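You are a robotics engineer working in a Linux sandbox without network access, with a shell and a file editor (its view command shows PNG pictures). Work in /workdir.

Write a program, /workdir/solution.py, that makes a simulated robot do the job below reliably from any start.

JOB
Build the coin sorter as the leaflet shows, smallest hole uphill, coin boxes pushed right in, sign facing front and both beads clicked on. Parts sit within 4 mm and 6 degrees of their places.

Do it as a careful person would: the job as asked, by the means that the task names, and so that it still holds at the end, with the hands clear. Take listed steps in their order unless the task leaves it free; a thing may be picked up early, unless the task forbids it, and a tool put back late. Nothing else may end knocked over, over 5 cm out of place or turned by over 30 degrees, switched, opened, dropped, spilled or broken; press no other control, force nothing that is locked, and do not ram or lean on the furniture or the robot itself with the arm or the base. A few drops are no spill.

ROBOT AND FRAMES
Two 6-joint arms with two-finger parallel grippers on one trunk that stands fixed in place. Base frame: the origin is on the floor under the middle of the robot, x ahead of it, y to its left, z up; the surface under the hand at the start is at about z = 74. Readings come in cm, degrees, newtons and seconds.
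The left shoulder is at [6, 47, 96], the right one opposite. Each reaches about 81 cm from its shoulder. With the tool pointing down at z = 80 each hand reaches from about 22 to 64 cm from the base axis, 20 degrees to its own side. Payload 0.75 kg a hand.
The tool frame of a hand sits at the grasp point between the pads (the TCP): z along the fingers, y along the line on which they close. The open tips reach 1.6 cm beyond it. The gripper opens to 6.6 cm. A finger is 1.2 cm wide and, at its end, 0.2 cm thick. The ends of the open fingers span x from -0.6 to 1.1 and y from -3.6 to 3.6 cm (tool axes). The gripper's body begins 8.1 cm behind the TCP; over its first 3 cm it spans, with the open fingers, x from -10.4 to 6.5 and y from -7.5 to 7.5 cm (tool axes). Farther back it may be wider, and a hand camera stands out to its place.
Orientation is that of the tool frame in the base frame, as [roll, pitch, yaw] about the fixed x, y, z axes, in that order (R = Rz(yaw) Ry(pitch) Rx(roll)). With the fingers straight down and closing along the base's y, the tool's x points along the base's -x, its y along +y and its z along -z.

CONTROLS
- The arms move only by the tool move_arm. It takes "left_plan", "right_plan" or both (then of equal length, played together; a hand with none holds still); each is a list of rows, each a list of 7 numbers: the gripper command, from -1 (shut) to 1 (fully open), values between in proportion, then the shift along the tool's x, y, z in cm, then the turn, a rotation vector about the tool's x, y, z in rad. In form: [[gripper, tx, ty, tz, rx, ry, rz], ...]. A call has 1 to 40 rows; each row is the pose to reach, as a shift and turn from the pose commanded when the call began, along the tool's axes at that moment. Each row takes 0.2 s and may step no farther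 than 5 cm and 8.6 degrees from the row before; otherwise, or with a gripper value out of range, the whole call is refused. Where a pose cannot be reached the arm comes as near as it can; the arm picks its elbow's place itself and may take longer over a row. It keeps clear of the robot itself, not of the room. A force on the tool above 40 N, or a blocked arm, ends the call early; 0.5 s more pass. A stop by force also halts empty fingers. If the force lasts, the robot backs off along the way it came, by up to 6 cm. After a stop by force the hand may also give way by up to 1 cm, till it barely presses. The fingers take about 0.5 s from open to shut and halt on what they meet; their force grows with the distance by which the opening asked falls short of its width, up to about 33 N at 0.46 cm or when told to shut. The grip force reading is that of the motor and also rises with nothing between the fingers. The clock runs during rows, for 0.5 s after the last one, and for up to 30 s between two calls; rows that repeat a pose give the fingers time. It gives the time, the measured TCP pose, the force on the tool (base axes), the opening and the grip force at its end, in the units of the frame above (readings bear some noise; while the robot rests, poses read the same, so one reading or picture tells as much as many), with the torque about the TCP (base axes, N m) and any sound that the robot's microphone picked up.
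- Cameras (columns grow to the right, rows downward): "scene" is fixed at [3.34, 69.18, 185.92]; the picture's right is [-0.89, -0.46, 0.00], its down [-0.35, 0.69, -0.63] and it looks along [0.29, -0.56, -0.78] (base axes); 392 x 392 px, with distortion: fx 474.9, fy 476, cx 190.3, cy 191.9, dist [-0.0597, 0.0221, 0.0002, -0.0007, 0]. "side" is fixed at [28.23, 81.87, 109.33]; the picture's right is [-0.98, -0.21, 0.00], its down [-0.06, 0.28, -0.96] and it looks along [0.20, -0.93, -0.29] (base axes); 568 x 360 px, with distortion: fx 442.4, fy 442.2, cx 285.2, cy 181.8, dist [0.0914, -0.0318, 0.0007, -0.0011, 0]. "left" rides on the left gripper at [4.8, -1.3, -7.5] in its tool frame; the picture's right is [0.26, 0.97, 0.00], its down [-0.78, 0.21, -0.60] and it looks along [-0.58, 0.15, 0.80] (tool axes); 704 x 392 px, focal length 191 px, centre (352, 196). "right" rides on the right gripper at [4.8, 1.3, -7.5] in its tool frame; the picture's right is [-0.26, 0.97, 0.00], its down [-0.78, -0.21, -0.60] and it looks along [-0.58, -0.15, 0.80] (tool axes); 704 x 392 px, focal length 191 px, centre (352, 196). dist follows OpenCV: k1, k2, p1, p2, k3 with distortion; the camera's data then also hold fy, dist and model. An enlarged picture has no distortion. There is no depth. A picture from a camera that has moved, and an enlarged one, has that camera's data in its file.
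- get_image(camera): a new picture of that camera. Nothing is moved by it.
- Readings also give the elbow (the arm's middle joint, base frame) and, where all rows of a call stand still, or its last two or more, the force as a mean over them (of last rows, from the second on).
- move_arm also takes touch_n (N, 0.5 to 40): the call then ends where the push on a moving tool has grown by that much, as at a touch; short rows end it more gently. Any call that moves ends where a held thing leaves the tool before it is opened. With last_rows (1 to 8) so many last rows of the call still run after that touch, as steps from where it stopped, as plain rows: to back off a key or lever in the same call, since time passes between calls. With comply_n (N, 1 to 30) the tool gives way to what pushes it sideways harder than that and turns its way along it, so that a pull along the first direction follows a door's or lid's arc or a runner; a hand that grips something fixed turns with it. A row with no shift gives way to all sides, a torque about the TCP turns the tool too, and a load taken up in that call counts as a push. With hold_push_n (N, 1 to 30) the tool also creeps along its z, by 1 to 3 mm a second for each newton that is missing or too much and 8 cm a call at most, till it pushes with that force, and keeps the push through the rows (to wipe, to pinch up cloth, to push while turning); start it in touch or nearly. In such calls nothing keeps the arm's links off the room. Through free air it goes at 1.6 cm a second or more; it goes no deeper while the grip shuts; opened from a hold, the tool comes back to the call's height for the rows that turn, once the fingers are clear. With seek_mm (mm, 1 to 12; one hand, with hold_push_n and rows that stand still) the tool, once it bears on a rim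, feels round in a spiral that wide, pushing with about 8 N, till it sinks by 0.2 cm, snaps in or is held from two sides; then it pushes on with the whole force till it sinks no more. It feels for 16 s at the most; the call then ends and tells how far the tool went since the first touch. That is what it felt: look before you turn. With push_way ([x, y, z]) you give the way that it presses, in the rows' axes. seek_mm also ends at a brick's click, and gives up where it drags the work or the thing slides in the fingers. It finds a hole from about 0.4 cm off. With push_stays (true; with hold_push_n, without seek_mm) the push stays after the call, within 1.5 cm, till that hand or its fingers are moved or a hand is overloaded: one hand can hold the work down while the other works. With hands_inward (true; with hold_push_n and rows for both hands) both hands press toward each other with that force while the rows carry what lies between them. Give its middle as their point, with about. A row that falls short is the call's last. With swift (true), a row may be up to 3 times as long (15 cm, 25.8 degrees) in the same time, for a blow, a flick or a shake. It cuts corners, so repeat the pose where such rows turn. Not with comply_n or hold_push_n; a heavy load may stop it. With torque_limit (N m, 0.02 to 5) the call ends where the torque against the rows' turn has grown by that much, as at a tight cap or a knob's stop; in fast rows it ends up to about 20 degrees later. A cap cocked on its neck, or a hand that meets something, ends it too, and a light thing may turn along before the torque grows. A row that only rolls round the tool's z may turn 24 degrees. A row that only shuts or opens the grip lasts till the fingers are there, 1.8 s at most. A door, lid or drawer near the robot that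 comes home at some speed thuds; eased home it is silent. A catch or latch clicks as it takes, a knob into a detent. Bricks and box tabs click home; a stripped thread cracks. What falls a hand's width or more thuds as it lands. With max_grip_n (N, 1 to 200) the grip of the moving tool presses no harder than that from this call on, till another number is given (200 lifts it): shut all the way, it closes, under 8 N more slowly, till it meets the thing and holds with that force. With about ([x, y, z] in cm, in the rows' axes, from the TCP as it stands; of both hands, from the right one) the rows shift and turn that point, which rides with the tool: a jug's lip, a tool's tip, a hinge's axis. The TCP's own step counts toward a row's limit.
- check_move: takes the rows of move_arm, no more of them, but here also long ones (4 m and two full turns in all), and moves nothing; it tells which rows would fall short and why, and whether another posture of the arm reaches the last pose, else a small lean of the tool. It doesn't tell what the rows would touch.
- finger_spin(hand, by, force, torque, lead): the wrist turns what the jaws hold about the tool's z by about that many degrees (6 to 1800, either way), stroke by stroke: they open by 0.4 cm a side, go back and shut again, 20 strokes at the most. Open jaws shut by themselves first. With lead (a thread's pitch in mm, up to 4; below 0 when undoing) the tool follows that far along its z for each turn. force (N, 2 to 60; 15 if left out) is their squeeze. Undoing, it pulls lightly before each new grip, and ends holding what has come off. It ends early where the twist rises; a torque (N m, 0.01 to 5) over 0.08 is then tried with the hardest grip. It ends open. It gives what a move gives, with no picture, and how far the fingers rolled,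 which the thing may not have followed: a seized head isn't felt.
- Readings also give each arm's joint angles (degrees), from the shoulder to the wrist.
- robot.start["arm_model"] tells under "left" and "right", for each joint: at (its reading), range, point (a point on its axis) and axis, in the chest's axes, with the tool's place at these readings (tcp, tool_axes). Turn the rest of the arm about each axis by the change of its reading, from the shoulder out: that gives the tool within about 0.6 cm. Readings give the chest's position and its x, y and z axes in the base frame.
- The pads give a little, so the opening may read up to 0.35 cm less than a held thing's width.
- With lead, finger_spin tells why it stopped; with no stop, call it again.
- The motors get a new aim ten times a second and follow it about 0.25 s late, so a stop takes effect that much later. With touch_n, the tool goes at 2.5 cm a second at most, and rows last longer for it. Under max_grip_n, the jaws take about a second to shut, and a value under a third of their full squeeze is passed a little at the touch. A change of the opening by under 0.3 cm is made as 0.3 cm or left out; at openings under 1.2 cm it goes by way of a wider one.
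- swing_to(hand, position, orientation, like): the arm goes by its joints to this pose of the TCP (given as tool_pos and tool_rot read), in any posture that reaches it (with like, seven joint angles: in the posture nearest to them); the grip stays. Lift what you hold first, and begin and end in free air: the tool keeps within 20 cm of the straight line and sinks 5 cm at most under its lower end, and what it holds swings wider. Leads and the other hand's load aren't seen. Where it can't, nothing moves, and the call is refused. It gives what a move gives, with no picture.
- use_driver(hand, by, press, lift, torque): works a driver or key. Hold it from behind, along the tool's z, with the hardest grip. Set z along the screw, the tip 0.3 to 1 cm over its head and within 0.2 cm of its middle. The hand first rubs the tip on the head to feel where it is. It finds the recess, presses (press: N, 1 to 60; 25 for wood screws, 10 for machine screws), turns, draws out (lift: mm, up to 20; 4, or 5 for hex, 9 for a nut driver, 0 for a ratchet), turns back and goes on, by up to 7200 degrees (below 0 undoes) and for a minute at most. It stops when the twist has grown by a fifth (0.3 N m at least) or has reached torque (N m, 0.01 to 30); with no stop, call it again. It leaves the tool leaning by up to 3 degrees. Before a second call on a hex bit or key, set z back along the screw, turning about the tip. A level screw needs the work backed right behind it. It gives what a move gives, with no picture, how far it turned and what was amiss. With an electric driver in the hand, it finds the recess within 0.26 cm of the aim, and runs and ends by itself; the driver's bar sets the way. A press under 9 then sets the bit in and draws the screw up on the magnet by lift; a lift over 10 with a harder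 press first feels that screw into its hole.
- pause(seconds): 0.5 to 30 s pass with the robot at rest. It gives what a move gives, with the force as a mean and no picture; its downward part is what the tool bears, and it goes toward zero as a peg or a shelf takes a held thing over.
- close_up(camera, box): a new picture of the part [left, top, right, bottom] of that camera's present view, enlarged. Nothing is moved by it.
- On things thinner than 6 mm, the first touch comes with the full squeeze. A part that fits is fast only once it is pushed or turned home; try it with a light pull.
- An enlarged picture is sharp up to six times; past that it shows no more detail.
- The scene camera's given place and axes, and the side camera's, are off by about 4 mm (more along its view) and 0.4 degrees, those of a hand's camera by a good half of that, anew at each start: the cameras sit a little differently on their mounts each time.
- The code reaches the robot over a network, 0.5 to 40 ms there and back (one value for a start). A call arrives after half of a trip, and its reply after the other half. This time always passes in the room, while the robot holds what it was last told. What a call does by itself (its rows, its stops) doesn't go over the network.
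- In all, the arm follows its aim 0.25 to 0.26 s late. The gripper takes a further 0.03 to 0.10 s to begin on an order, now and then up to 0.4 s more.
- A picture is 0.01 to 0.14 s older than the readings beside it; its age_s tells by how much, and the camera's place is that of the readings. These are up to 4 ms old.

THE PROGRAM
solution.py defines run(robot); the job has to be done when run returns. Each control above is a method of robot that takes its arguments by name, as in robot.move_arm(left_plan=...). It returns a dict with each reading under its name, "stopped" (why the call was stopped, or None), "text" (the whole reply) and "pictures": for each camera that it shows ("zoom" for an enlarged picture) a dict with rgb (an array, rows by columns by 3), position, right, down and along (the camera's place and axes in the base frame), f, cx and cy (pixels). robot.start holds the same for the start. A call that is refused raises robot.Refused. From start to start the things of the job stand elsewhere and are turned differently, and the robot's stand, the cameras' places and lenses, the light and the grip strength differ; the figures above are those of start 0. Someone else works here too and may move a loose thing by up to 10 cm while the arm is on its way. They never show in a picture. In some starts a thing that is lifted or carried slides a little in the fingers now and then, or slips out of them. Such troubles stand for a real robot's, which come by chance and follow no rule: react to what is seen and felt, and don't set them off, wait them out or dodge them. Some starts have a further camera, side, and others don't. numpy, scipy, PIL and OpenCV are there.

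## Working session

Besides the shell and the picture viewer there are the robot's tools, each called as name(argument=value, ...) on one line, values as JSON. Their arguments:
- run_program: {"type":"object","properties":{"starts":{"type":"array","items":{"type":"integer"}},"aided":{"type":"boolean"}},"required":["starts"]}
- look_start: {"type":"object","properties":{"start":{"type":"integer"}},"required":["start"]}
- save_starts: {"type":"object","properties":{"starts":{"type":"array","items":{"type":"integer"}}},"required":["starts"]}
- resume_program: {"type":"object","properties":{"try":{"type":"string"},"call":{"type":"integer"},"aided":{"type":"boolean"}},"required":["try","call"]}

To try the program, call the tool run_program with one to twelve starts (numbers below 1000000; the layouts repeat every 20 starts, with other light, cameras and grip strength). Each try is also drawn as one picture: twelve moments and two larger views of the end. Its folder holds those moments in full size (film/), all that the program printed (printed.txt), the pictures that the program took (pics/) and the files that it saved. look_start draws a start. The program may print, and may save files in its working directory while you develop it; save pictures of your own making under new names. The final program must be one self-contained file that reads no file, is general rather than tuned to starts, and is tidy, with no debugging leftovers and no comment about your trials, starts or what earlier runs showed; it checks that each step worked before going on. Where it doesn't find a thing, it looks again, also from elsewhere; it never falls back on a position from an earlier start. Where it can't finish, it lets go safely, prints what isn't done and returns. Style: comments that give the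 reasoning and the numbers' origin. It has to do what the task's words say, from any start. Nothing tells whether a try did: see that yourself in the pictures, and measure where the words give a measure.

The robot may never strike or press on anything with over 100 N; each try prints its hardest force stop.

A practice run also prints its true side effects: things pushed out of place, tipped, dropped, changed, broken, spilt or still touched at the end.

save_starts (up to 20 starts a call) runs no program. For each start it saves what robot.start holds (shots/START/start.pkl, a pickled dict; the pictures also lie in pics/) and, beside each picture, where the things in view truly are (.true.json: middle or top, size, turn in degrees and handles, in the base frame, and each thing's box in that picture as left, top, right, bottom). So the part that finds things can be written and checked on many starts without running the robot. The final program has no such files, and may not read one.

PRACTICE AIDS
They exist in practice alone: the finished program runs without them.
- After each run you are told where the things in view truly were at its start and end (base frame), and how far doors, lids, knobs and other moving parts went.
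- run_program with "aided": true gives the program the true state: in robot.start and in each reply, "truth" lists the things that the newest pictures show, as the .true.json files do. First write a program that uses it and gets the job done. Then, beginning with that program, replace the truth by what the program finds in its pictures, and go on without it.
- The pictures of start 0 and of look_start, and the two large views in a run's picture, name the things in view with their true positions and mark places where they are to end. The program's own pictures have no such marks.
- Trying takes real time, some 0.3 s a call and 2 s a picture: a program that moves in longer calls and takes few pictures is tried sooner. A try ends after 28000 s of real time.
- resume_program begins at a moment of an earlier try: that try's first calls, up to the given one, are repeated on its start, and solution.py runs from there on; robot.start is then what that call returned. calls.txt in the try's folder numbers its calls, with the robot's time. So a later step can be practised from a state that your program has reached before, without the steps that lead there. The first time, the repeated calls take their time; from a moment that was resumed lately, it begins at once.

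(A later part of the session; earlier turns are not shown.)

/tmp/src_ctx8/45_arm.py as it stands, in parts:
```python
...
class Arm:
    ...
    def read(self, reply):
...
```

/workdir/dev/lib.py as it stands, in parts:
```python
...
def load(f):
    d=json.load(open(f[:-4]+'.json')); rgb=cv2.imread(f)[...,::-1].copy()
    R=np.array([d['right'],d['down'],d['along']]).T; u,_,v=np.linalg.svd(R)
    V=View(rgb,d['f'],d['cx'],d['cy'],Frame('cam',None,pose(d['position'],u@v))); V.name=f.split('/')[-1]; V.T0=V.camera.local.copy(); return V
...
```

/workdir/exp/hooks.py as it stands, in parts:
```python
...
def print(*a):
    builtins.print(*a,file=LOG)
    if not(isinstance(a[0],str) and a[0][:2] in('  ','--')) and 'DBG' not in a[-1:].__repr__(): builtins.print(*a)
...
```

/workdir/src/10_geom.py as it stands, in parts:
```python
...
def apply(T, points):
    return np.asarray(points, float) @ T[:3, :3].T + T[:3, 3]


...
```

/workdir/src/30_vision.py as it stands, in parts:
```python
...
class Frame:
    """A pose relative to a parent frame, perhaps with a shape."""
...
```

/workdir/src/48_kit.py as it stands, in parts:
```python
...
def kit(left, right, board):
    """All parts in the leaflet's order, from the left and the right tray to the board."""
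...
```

View /workdir/pics/a.png

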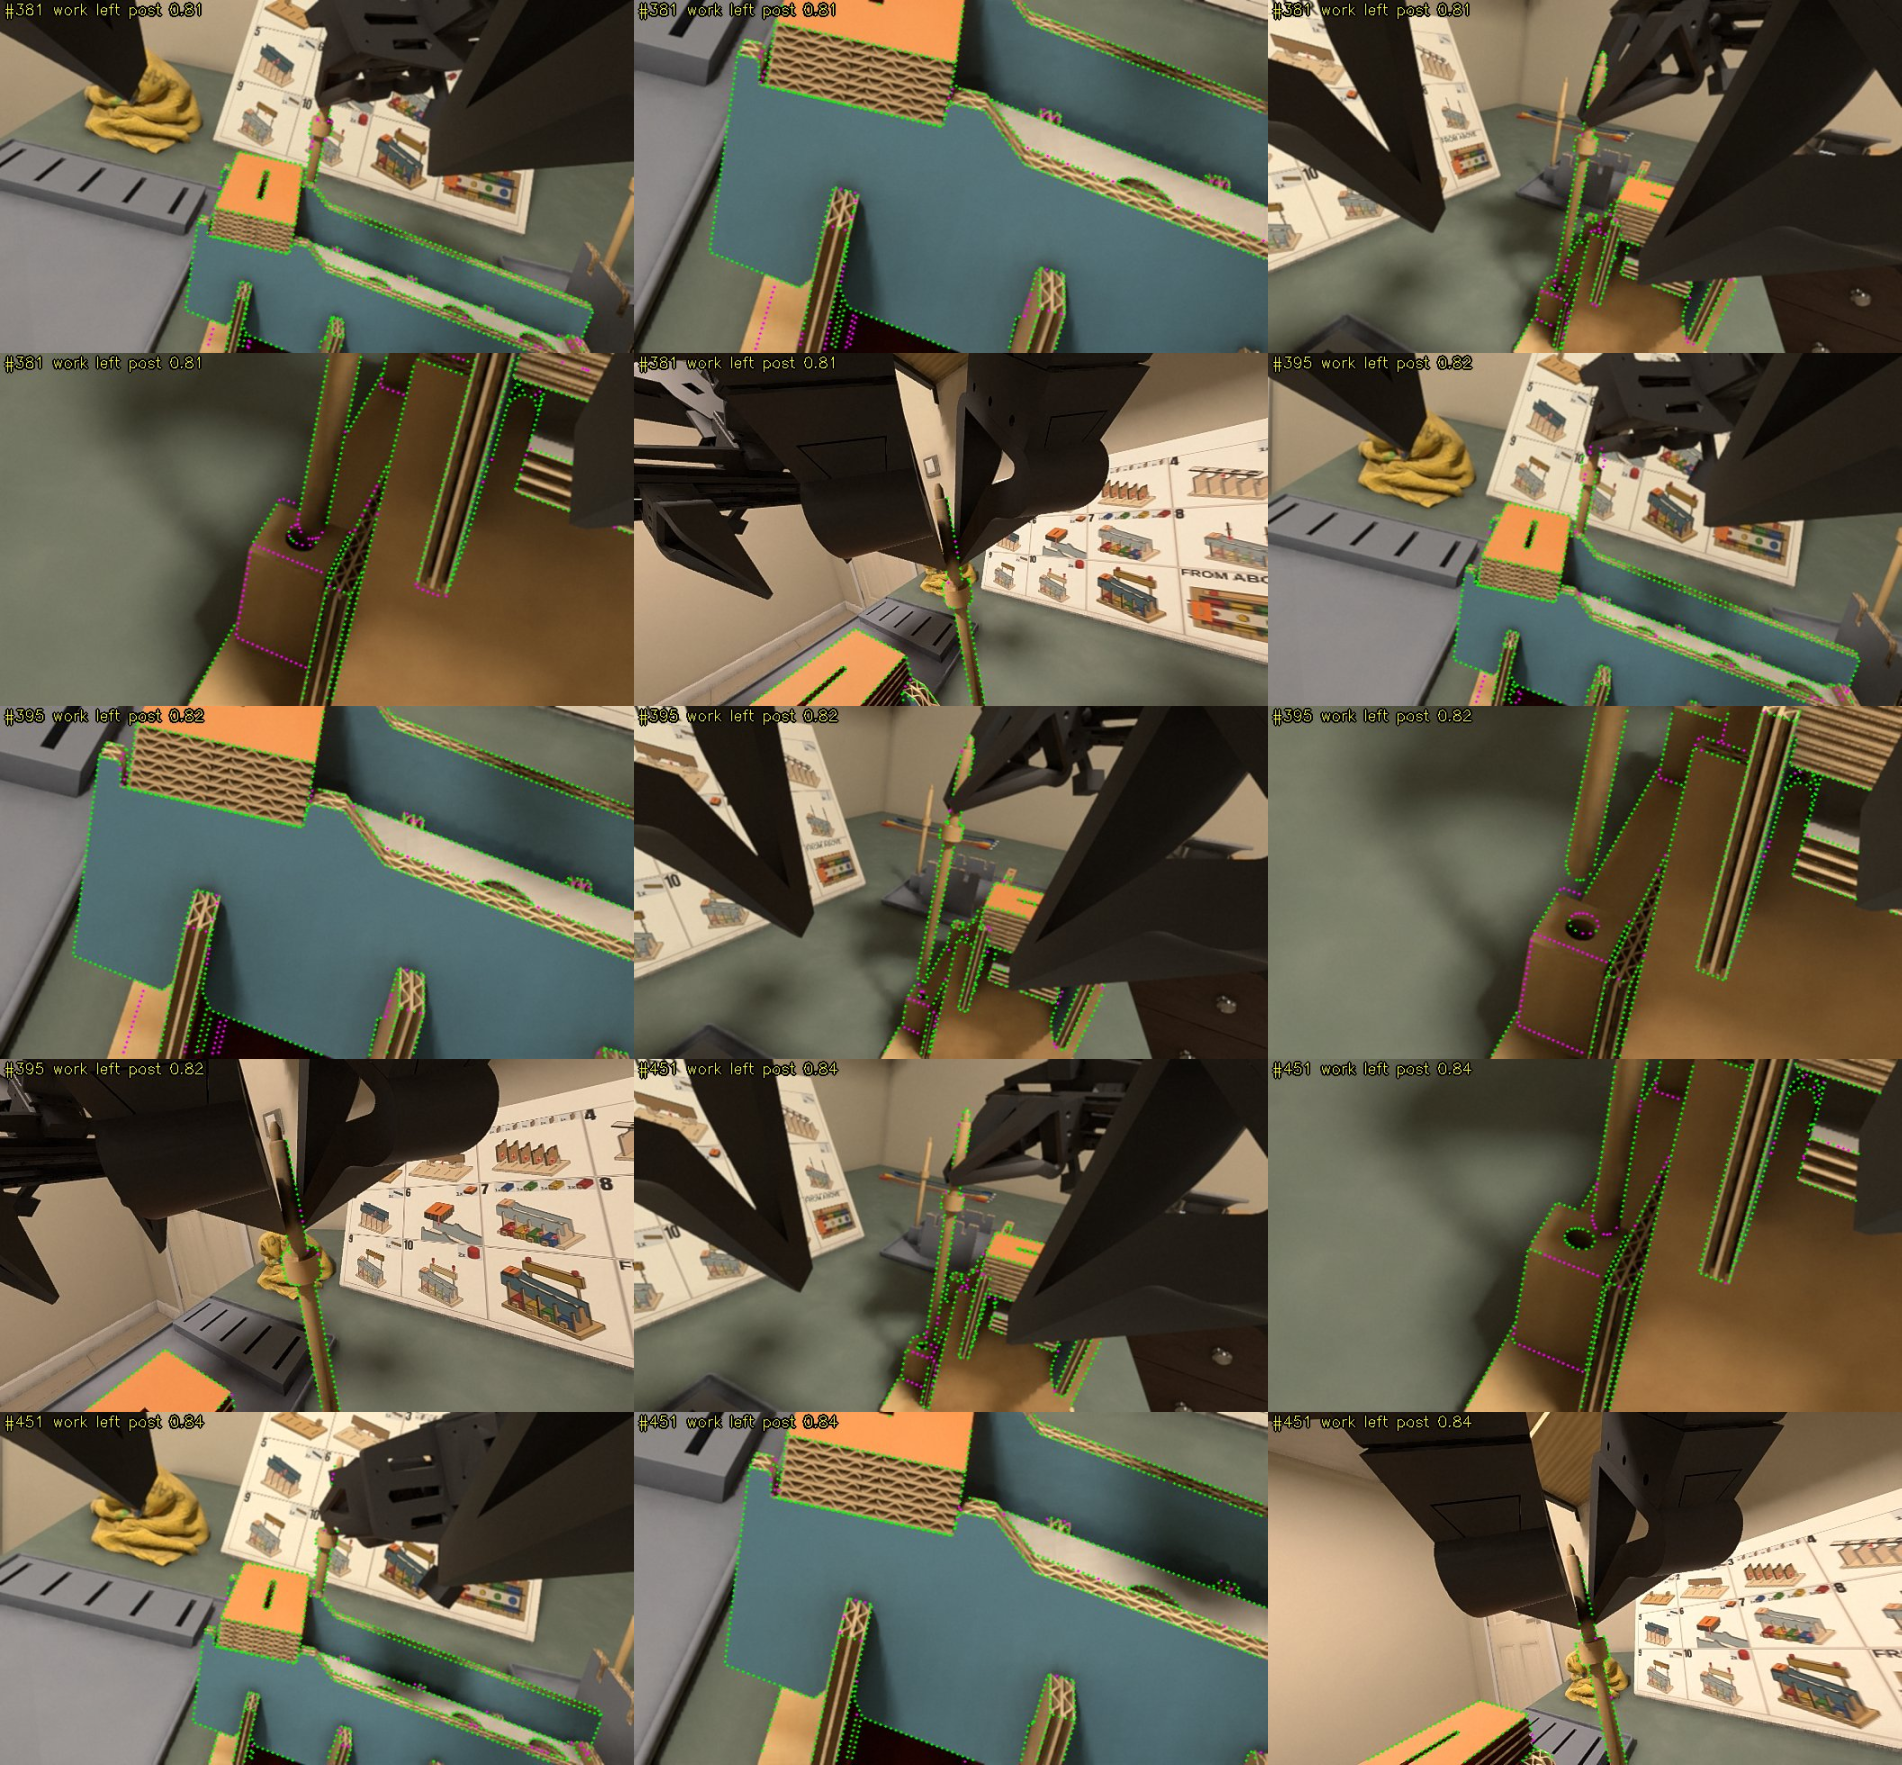

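```bash
cd /workdir; ls runs/042_start19 | grep -v "^o[0-9]\|^fit\|^state"; ls runs/042_start19/film; head -c 600 runs/042_start19/printed.txt; grep -n "left at\|^==\|^seen" runs/042_start19/log.txt | cut -c1-130 | head -70; python3 - <<'E'
import json,glob,sys
exec(open('dev/lib.py').read())
K=kit(Frame('l'),Frame('r'),Frame('b'))
for f in sorted(glob.glob('runs/042_start19/state*.json')):
    st=json.load(open(f)); out=[]
    for p,(par,l) in list(zip(K,st['frames'][3:]))[:10]:
        if par==2:
            l=np.array(l); top=np.array([0,0,p.shape.points[:,2].max()])
            out.append('%s %.2f'%(p.name[-6:],(apply(l,top)-apply(p.home.local,top))[1]))
    print(f[-9:-5],*out)
E
```

```text
calls.txt
film
film.png
log.txt
moves.txt
pics
printed.txt
solution.py
start.json
00_0s.png
01_71s.png
02_123s.png
03_196s.png
04_316s.png
05_498s.png
06_768s.png
07_948s.png
08_1166s.png
09_1444s.png
10_1778s.png
11_2128s.png
Mishap: the board did not follow the hand.
Mishap: the left post does not go in.
Mishap: the left post does not go in.
Mishap: the right arm cannot reach.
Mishap: the right arm cannot reach.
Mishap: the right arm cannot reach.
Mishap: the right arm cannot reach.
TROUBLE the left post could not be brought to its place
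Not done: left post, right post, sign, right bead, left bead.
43:== stop wall right lean 35 [0.  0.  3.4] to [5.05 0.   0.  ]
65:seen [-0.02 0.01 0.01 -0.27 -0.17 0.05]
69:left at [ 0.04 0.04 -0.01 -0.2  0.18 -0.17] 0.7631188720212416
71:== rib 5 left lean 30 [0.   0.   5.49] to [ 0.  10.4  0. ]
90:seen [ 0.02 -0.03 0.02 -0.15 0.16 0.14]
94:left at [ 0.02 0.04 0.02 -1.1  0.06 0.24] 0.7797742495660689
96:== rib 5 right lean 55 [0.   0.   5.49] to [  0.  -10.4   0. ]
124:seen [-0.03 -0.04 0.02 -0.54 -0.13 0.37]
129:left at [-0.01 0.  0.01 -0.3 -0.04 0.52] 0.7577826030822611
131:== rib 4 left lean 35 [0.  0.  6.4] to [ 0.  10.4  0. ]
150:seen [-0.01 -0.02 -0.  -0.19 -0.13 0.22]
154:left at [ 0.05 -0.06 0.02 0.17 0.01 0.22] 0.7940185241620834
156:== rib 4 right lean 55 [0.  0.  6.4] to [ 0.  -5.2  0. ]
175:seen [ 0.06 -0.05 0.01 -0.03 -0.03 0.51]
179:left at [ 0.04 0.04 0.  -1.07 -0.22 0.45] 0.7654234583346357
181:== rib 3 left lean 55 [0.   0.   7.32] to [0.  5.2 0. ]
200:seen [ 0.04 0.01 -0.03 -0.13 -0.26 -0.41]
204:left at [ 0.03 -0.03 0.01 0.04 -0.07 -0.23] 0.8240143622259427
206:== rib 3 right lean 40 [0.   0.   7.32] to [0. 0. 0.]
225:seen [-0.01 0.02 0.  -0.3  0.05 0.37]
229:left at [-0.01 0.06 -0.  -0.76 0.1  0.25] 0.771767397178865
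231:== rib 2 left lean 40 [0.   0.   8.24] to [0.  5.2 0. ]
250:seen [ 0.  0.04 -0.07 -0.38 0.13 -0.41]
254:left at [-0.01 -0.01 -0.03 -0.  -0.09 -0.37] 0.8355678045547962
256:== rib 1 left lean 45 [0.   0.   9.15] to [ 0.  10.4  0. ]
275:seen [ 0.05 0.06 -0.05 -0.22 0.22 -0.15]
279:left at [ 0.03 -0.12 -0.02 1.25 0.04 -0.03] 0.8368014393884023
281:== ramp right lean 20 [0.   0.9  0.45] to [0.   1.78 9.09]
301:seen [ 0.02 0.04 0.01 0.15 -0.31 -0.21]
306:left at [ 0.01 0.15 0.03 -0.01 -0.56 -0.07] 0.8684535541033062
308:== back rail right lean 35 [0.   0.   3.05] to [2.9  0.   7.92]
329:seen [-0.04 0.09 -0.03 0.22 0.09 0.02]
333:left at [-0.03 0.04 0.  -0.03 -0.12 -0.1 ] 0.8940183771179128
335:== front rail right lean 20 [ 0.   -7.8   1.67] to [-2.9   0.    7.92]
356:seen [-0.04 0.  0.01 0.15 -0.09 -0.12]
360:left at [ 0.  -0.02 0.01 0.01 0.16 -0.34] 0.87299953743755
362:== slot block left lean 35 [0.  0.  1.3] to [ 0.   10.6  13.14]
381:seen [ 0.05 0.08 -0.01 0.25 0.07 -0.13]
385:left at [0.04 0.06 0.  0.31 0.09 0.08] 0.9403497839765849
387:== green box left lean 50 [-5.5  0.   1.7] to [0.25 7.8  0.  ]
420:seen [ 0.04 -0.13 0.11 0.11 -0.52 0.14]
424:left at [ 0.03 -0.1  0.02 -0.12 -0.14 0.09] 0.729500400078993
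426:== green box right lean 40 [-5.5  0.   1.7] to [ 0.25 -2.6   0.  ]
459:seen [ 0.12 -0.09 0.06 -0.36 -0.42 -0.59]
463:left at [ 0.04 -0.05 0.03 -0.37 -0.45 -0.43] 0.7060222762922197
465:== blue box left lean 40 [-5.5  0.   1.7] to [0.25 7.8  0.  ]
498:seen [ 0.1 -0.13 0.08 -0.19 -0.25 0.57]
502:left at [ 0.04 -0.11 0.03 -0.22 -0.39 -0.1 ] 0.7178260495610193
504:== blue box right lean 35 [-5.5  0.   1.7] to [ 0.25 -7.8   0.  ]
537:seen [ 0.09 -0.05 0.17 -0.12 -0.96 -0.26]
541:left at [ 0.05 0.06 0.04 -0.27 -0.64 0. ] 0.7458330772335799
543:== yellow box left lean 40 [-5.5  0.   1.7] to [0.25 2.6  0.  ]
576:seen [ 0.12 -0.06 0.11 0.26 -0.06 -0.08]
580:left at [ 0.07 -0.04 -0.  -0.01 -0.07 0.01] 0.7386355265353388
582:== red box left lean 40 [-5.5  0.   1.7] to [0.25 7.8  0.  ]
615:seen [ 0.15 -0.08 0.08 -0.15 -0.48 -0.5 ]
621:left at [ 0.07 -0.02 -0.02 -0.72 -0.35 -0.86] 0.6009714852297737
623:== left post right lean 45 [ 0.   0.  15.5] to [6.9 7.5 0. ]
0035
0067
0107 p wall 0.05
0140 p wall 0.06 rib 5 20.93
0196 p wall 0.09 rib 5 0.03
0235 p wall 0.10 rib 5 0.00 rib 4 15.53
0270 p wall 0.10 rib 5 -0.03 rib 4 0.13
0302 p wall 0.05 rib 5 -0.01 rib 4 -0.00 rib 3 5.16
0342 p wall 0.06 rib 5 -0.03 rib 4 -0.00 rib 3 0.14
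0376 p wall 0.05 rib 5 -0.07 rib 4 -0.04 rib 3 0.01 rib 2 -0.01
0407 p wall 0.05 rib 5 -0.06 rib 4 -0.10 rib 3 -0.04 rib 2 -0.04 rib 1 -0.26
0443 p wall 0.02 rib 5 0.05 rib 4 0.06 rib 3 -0.01 rib 2 -0.06 rib 1 -0.04 ramp 0.15
0474 p wall 0.02 rib 5 0.12 rib 4 0.03 rib 3 0.04 rib 2 -0.01 rib 1 0.00 ramp 0.03 k rail 0.05
0508 p wall 0.05 rib 5 0.00 rib 4 0.03 rib 3 0.06 rib 2 -0.03 rib 1 0.04 ramp -0.06 k rail 0.03 t rail -0.02
0543 p wall 0.05 rib 5 0.00 rib 4 0.02 rib 3 0.01 rib 2 0.04 rib 1 0.03 ramp -0.04 k rail 0.01 t rail -0.03  block 0.06
0593 p wall 0.06 rib 5 0.02 rib 4 0.07 rib 3 0.05 rib 2 -0.01 rib 1 0.06 ramp -0.08 k rail 0.06 t rail 0.07  block 0.09
0644 p wall 0.04 rib 5 0.03 rib 4 0.01 rib 3 0.08 rib 2 0.06 rib 1 0.12 ramp -0.07 k rail 0.06 t rail -0.01  block 0.09
0692 p wall 0.05 rib 5 0.01 rib 4 0.09 rib 3 0.07 rib 2 -0.03 rib 1 0.08 ramp -0.08 k rail 0.06 t rail 0.07  block 0.09
0746 p wall 0.05 rib 5 -0.02 rib 4 0.06 rib 3 0.08 rib 2 0.04 rib 1 0.07 ramp -0.08 k rail 0.06 t rail -0.01  block 0.09
0797 p wall 0.05 rib 5 0.02 rib 4 0.08 rib 3 0.08 rib 2 0.06 rib 1 0.06 ramp -0.12 k rail 0.01 t rail 0.11  block 0.09
0846 p wall 0.05 rib 5 0.02 rib 4 -0.02 rib 3 0.03 rib 2 -0.08 rib 1 0.08 ramp -0.26 k rail 0.03 t rail 0.10  block 0.09
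```

```bash
cd /workdir; sed -n '543,622p' runs/042_start19/log.txt | grep -v "search" | cut -c1-175
```

```text
== yellow box left lean 40 [-5.5  0.   1.7] to [0.25 2.6  0.  ]
  #323 bearing 0.61/507 left ha[-0.07 -0.1 -0.03 0.55 0.  0.03] left tr[-0.  0.  -0.  0.  -0.  0.01]
  #324 locate yellow box 0.70/500 left ha[ 0.02 0.07 -0.03 0.08 0.01 -0.07] yellow [ 0.02 0.07 0.05 -0.22 -0.3 -0.23] yellow box 0.79/177
  #325 bearing 0.72/303 left ha[ 0.04 -0.18 -0.02 0.34 -0.2  0.03] left tr[0.  0.01 0.  0.  0.  0. ]
  #326 locate yellow box 0.74/295 left ha[ 0.01 -0.05 -0.02 -0.2  0.12 -0.11] yellow [-0.04 -0.01 -0.01 0.35 0.08 0.34] yellow box 0.83/161
pinch miss [0.01 0.06 0.05]
opening 1.74
stations [array([-12.73, -24.53,  23.26]), array([-46.76,  -2.35,  16.85])]
  #327 bearing 0.82/1177 right h[ 0.06 0.34 -0.13 0.42 0.03 -0.01] board[ 0.03 -0.  -0.  0.  0.  0.07]
  #329 work yellow box 0.84/1637 left ha[ 0.03 0.03 0.01 0.07 -0.08 -0.03] pads[ 0.  -0.02 -0.  -0.03 0.  0.52] yellow box 0.83/293
  #330 bearing 0.84/1181 right h[ 0.  0.  0.  0.  0.06 -0. ] board[ 0.01 0.01 0.  0.  -0.  -0. ]
  #331 work yellow box 0.85/1780 left ha[-0.05 -0.09 -0.04 -0.35 0.33 -0.12] pads[ 0.  -0.  0.01 0.3 -0.06 0.43] yellow box 0.82/385
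settled 0.017992057977403313 0.023740850986643542 -0.037667306935403794
 in 8.85 [-0.01  0.02 -0.01]
  #332 bearing 0.85/1220 right h[-0.02 0.  -0.02 0.01 0.06 -0.01] board[ 0.  -0.03 -0.  0.  -0.  -0.02]
  #333 work yellow box 0.86/1833 left ha[-0.02 -0.04 0.04 -0.21 -0.03 0.04] pads[ 0.03 -0.03 -0.06 0.41 0.11 0.33] yellow box 0.83/381
 in 7.59 [-0.01  0.03  0.12]
 in 6.32 [-0.02  0.16  0.02]
  #334 bearing 0.84/1290 right h[-0.01 0.  -0.04 -0.01 -0.05 -0. ] board[ 0.04 0.03 -0.  -0.  -0.  -0.06]
  #335 work yellow box 0.84/1989 left ha[-0.  -0.03 0.02 0.05 0.04 0.12] pads[-0.01 0.  0.02 0.29 0.15 0.05] yellow box 0.80/340
 in 5.06 [-0.02  0.09  0.08]
 in 3.79 [ 0.05 -0.13 -0.07]
  #336 bearing 0.81/1324 right h[-0.  -0.01 0.01 0.01 0.1 -0. ] board[-0.05 -0.02 0.  0.  -0.  -0.02]
  #337 work yellow box 0.82/1999 left ha[ 0.01 -0.03 0.04 0.08 -0.16 0.07] pads[ 0.02 -0.01 -0.  0.  -0.15 -0.36] yellow box 0.76/253
 in 2.53 [-0.17 -0.18 -0.09]
 in 1.26 [0.03 0.03 0.12]
  #338 bearing 0.81/1303 right h[ 0.02 0.01 0.04 0.02 -0.1 -0.03] board[ 0.04 -0.02 0.  -0.  0.  -0.03]
  #339 work yellow box 0.81/1997 left ha[-0.04 -0.01 0.09 0.3 -0.01 0.06] pads[-0.03 -0.02 -0.01 -0.48 -1.14 -0.32] yellow box 0.69/215
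 in 0.0 [0.02 0.02 0.05]
  #340 bearing 0.83/1232 right h[-0.01 -0.  -0.02 -0.02 0.03 0.01] board[ 0.  0.02 -0.  0.  -0.  0.02]
  #342 work yellow box 0.81/1935 left ha[-0.  -0.  0.02 0.11 -0.09 0.03] pads[ 0.  -0.01 -0.01 -0.76 0.02 -0.05] yellow box 0.66/167
seen [ 0.12 -0.06 0.11 0.26 -0.06 -0.08]
  #343 bearing 0.79/1527 right h[-0.01 -0.  -0.01 -0.04 0.1  0.03] board[-0.03 -0.04 -0.  0.  -0.  0.08]
  #344 bearing 0.71/1055 left ha[ 0.12 0.06 -0.14 -0.22 0.07 -0. ] board[ 0.02 -0.01 -0.  -0.  0.  -0.02]
  #345 check yellow box 0.82/2619 left ha[ 0.01 -0.  -0.01 -0.  -0.01 -0.04] yellow [ 0.07 -0.04 -0.  -0.01 -0.07 0.01] yellow box 0.74/311
left at [ 0.07 -0.04 -0.  -0.01 -0.07 0.01] 0.7386355265353388
-- checkpoint 797 clock 1363 cpu 200
== red box left lean 40 [-5.5  0.   1.7] to [0.25 7.8  0.  ]
  #346 bearing 0.76/350 left ha[ 0.03 0.09 0.  0.27 0.15 -0.14] left tr[ 0.  -0.  0.  0.  -0.  0.01]
  #347 locate red box 0.77/344 left ha[ 0.  -0.02 0.01 0.07 -0.02 0.2 ] red box[ 0.06 -0.05 -0.  -0.41 -0.42 -0.11] red box 0.84/172
  #348 bearing 0.79/278 left ha[-0.02 -0.08 0.  -0.73 -0.03 0.73] left tr[-0.  0.01 -0.  -0.  0.  0. ]
  #349 locate red box 0.83/274 left ha[-0.  -0.01 -0.02 -0.14 0.14 0.03] red box[-0.02 0.04 -0.02 1.01 0.55 0.11] red box 0.84/175
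pinch miss [-0.15  0.01 -0.  ]
opening 1.74
stations [array([-12.73, -24.53,  23.26]), array([-46.76,  -2.36,  16.85])]
  #350 bearing 0.84/1050 right h[-0.07 0.  -0.04 0.14 0.34 0.02] board[-0.01 -0.02 -0.  0.  -0.  0.09]
  #352 work red box 0.86/1740 left ha[-0.01 -0.  -0.05 -0.09 0.13 -0.04] pads[-0.01 -0.01 0.02 -0.61 -0.06 0.16] red box 0.85/363
  #353 bearing 0.87/1068 right h[-0.02 -0.  -0.03 -0.03 -0.06 0.01] board[-0.01 0.01 -0.  -0.  -0.  -0.06]
  #354 work red box 0.88/1702 left ha[ 0.02 0.01 -0.02 0.06 0.13 0.03] pads[ 0.01 -0.01 0.  -0.81 -0.11 0.11] red box 0.85/424
settled -0.037769522387694474 -0.006635680355892267 -0.023774489124292194
 in 8.85 [ 0.12 -0.04  0.12]
  #355 bearing 0.87/1098 right h[ 0.  -0.  -0.01 -0.01 -0.01 0.02] board[ 0.01 0.03 -0.  -0.  -0.  0.08]
  #356 work red box 0.88/1730 left ha[ 0.  0.  -0.01 -0.18 0.14 -0.16] pads[ 0.  -0.01 -0.  -0.68 0.  0.18] red box 0.88/399
 in 7.59 [ 0.09  0.06 -0.07]
 in 6.32 [-0.01  0.12  0.04]
  #357 bearing 0.85/1124 right h[ 0.  -0.01 -0.  -0.03 0.03 0.03] board[-0.03 0.04 -0.  -0.  -0.  0.02]
  #358 work red box 0.85/1818 left ha[ 0.03 -0.01 -0.  -0.07 -0.1  0.04] pads[ 0.01 -0.02 -0.03 -0.7  0.13 0.07] red box 0.83/355
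 in 5.06 [-0.01  0.03 -0.01]
 in 3.79 [-0.01 -0.1  -0.08]
  #359 bearing 0.87/1136 right h[-0.  -0.  0.  -0.04 0.01 0.02] board[-0.02 -0.01 -0.  -0.  -0.  -0.05]
  #360 work red box 0.84/1747 left ha[ 0.02 -0.05 0.02 -0.09 -0.02 -0.01] pads[ 0.01 -0.01 -0.02 -0.75 0.14 -0.22] red box 0.81/302
 in 2.53 [ 0.01 -0.    0.08]
 in 1.26 [-0.03 -0.12  0.03]
  #361 bearing 0.85/1138 right h[-0.01 0.  -0.02 -0.01 -0.04 0. ] board[ 0.02 0.  -0.  -0.  -0.  -0.04]
  #362 work red box 0.83/1742 left ha[ 0.04 -0.02 0.06 0.11 -0.11 -0.05] pads[-0.01 -0.01 0.01 -1.  -0.21 -0.24] red box 0.70/228
 in 0.0 [-0.05  0.06  0.02]
  #363 bearing 0.85/1095 right h[ 0.  -0.  0.02 -0.06 0.06 0.04] board[-0.04 -0.02 0.  0.  -0.  0.06]
  #365 work red box 0.80/1710 left ha[ 0.  0.03 0.  0.23 -0.06 -0.01] pads[ 0.01 -0.  -0.01 -0.89 0.08 -0.08] red box 0.60/190
seen [ 0.15 -0.08 0.08 -0.15 -0.48 -0.5 ]
  #366 bearing doubtful 0.57/1285 right h[-0.06 0.03 0.01 0.14 0.06 -0.14] board[ 0.03 -0.42 -0.  0.  0.  0.17]
  #367 bearing 0.57/1267 right h[-0.03 0.  -0.04 0.18 0.14 -0.1 ] board[ 0.04 -0.55 -0.  0.  0.  0.19]
  #368 bearing 0.61/981 left ha[ 0.04 -0.28 -0.02 0.52 0.34 -0.26] board[ 0.01 0.03 -0.  0.  -0.  -0.02]
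  #369 check red box 0.68/2226 left ha[-0.02 0.07 0.06 0.21 0.05 0.1 ] red box[ 0.08 -0.06 -0.01 -0.72 -0.36 -0.86] red box 0.60/306
  #370 elsewhere red box 0.57/306 red box[-0.07 -0.02 -0.03 -0.58 0.72 0.09] red box 0.57/306
left at [ 0.07 -0.02 -0.02 -0.72 -0.35 -0.86] 0.6009714852297737
-- checkpoint 846 clock 1432 cpu 213
```

```bash
cd /workdir && wc -l src/* && ls runs | tail -20
```

```text
   180 src/10_geom.py
   156 src/20_shapes.py
   407 src/30_vision.py
    62 src/40_chain.py
   242 src/45_arm.py
   136 src/48_kit.py
   319 src/50_scene.py
   160 src/60_steps.py
   487 src/70_work.py
     9 src/90_run.py
     7 src/head.txt
  2165 total
038_start16
038_start17
038_start2
039_start16
040_start14
040_start16
040_start18
040_start19
040_start5
040_start9
041_start14
041_start16
041_start18
041_start19
041_start5
041_start9
042_start14
042_start16
042_start18
042_start19
```

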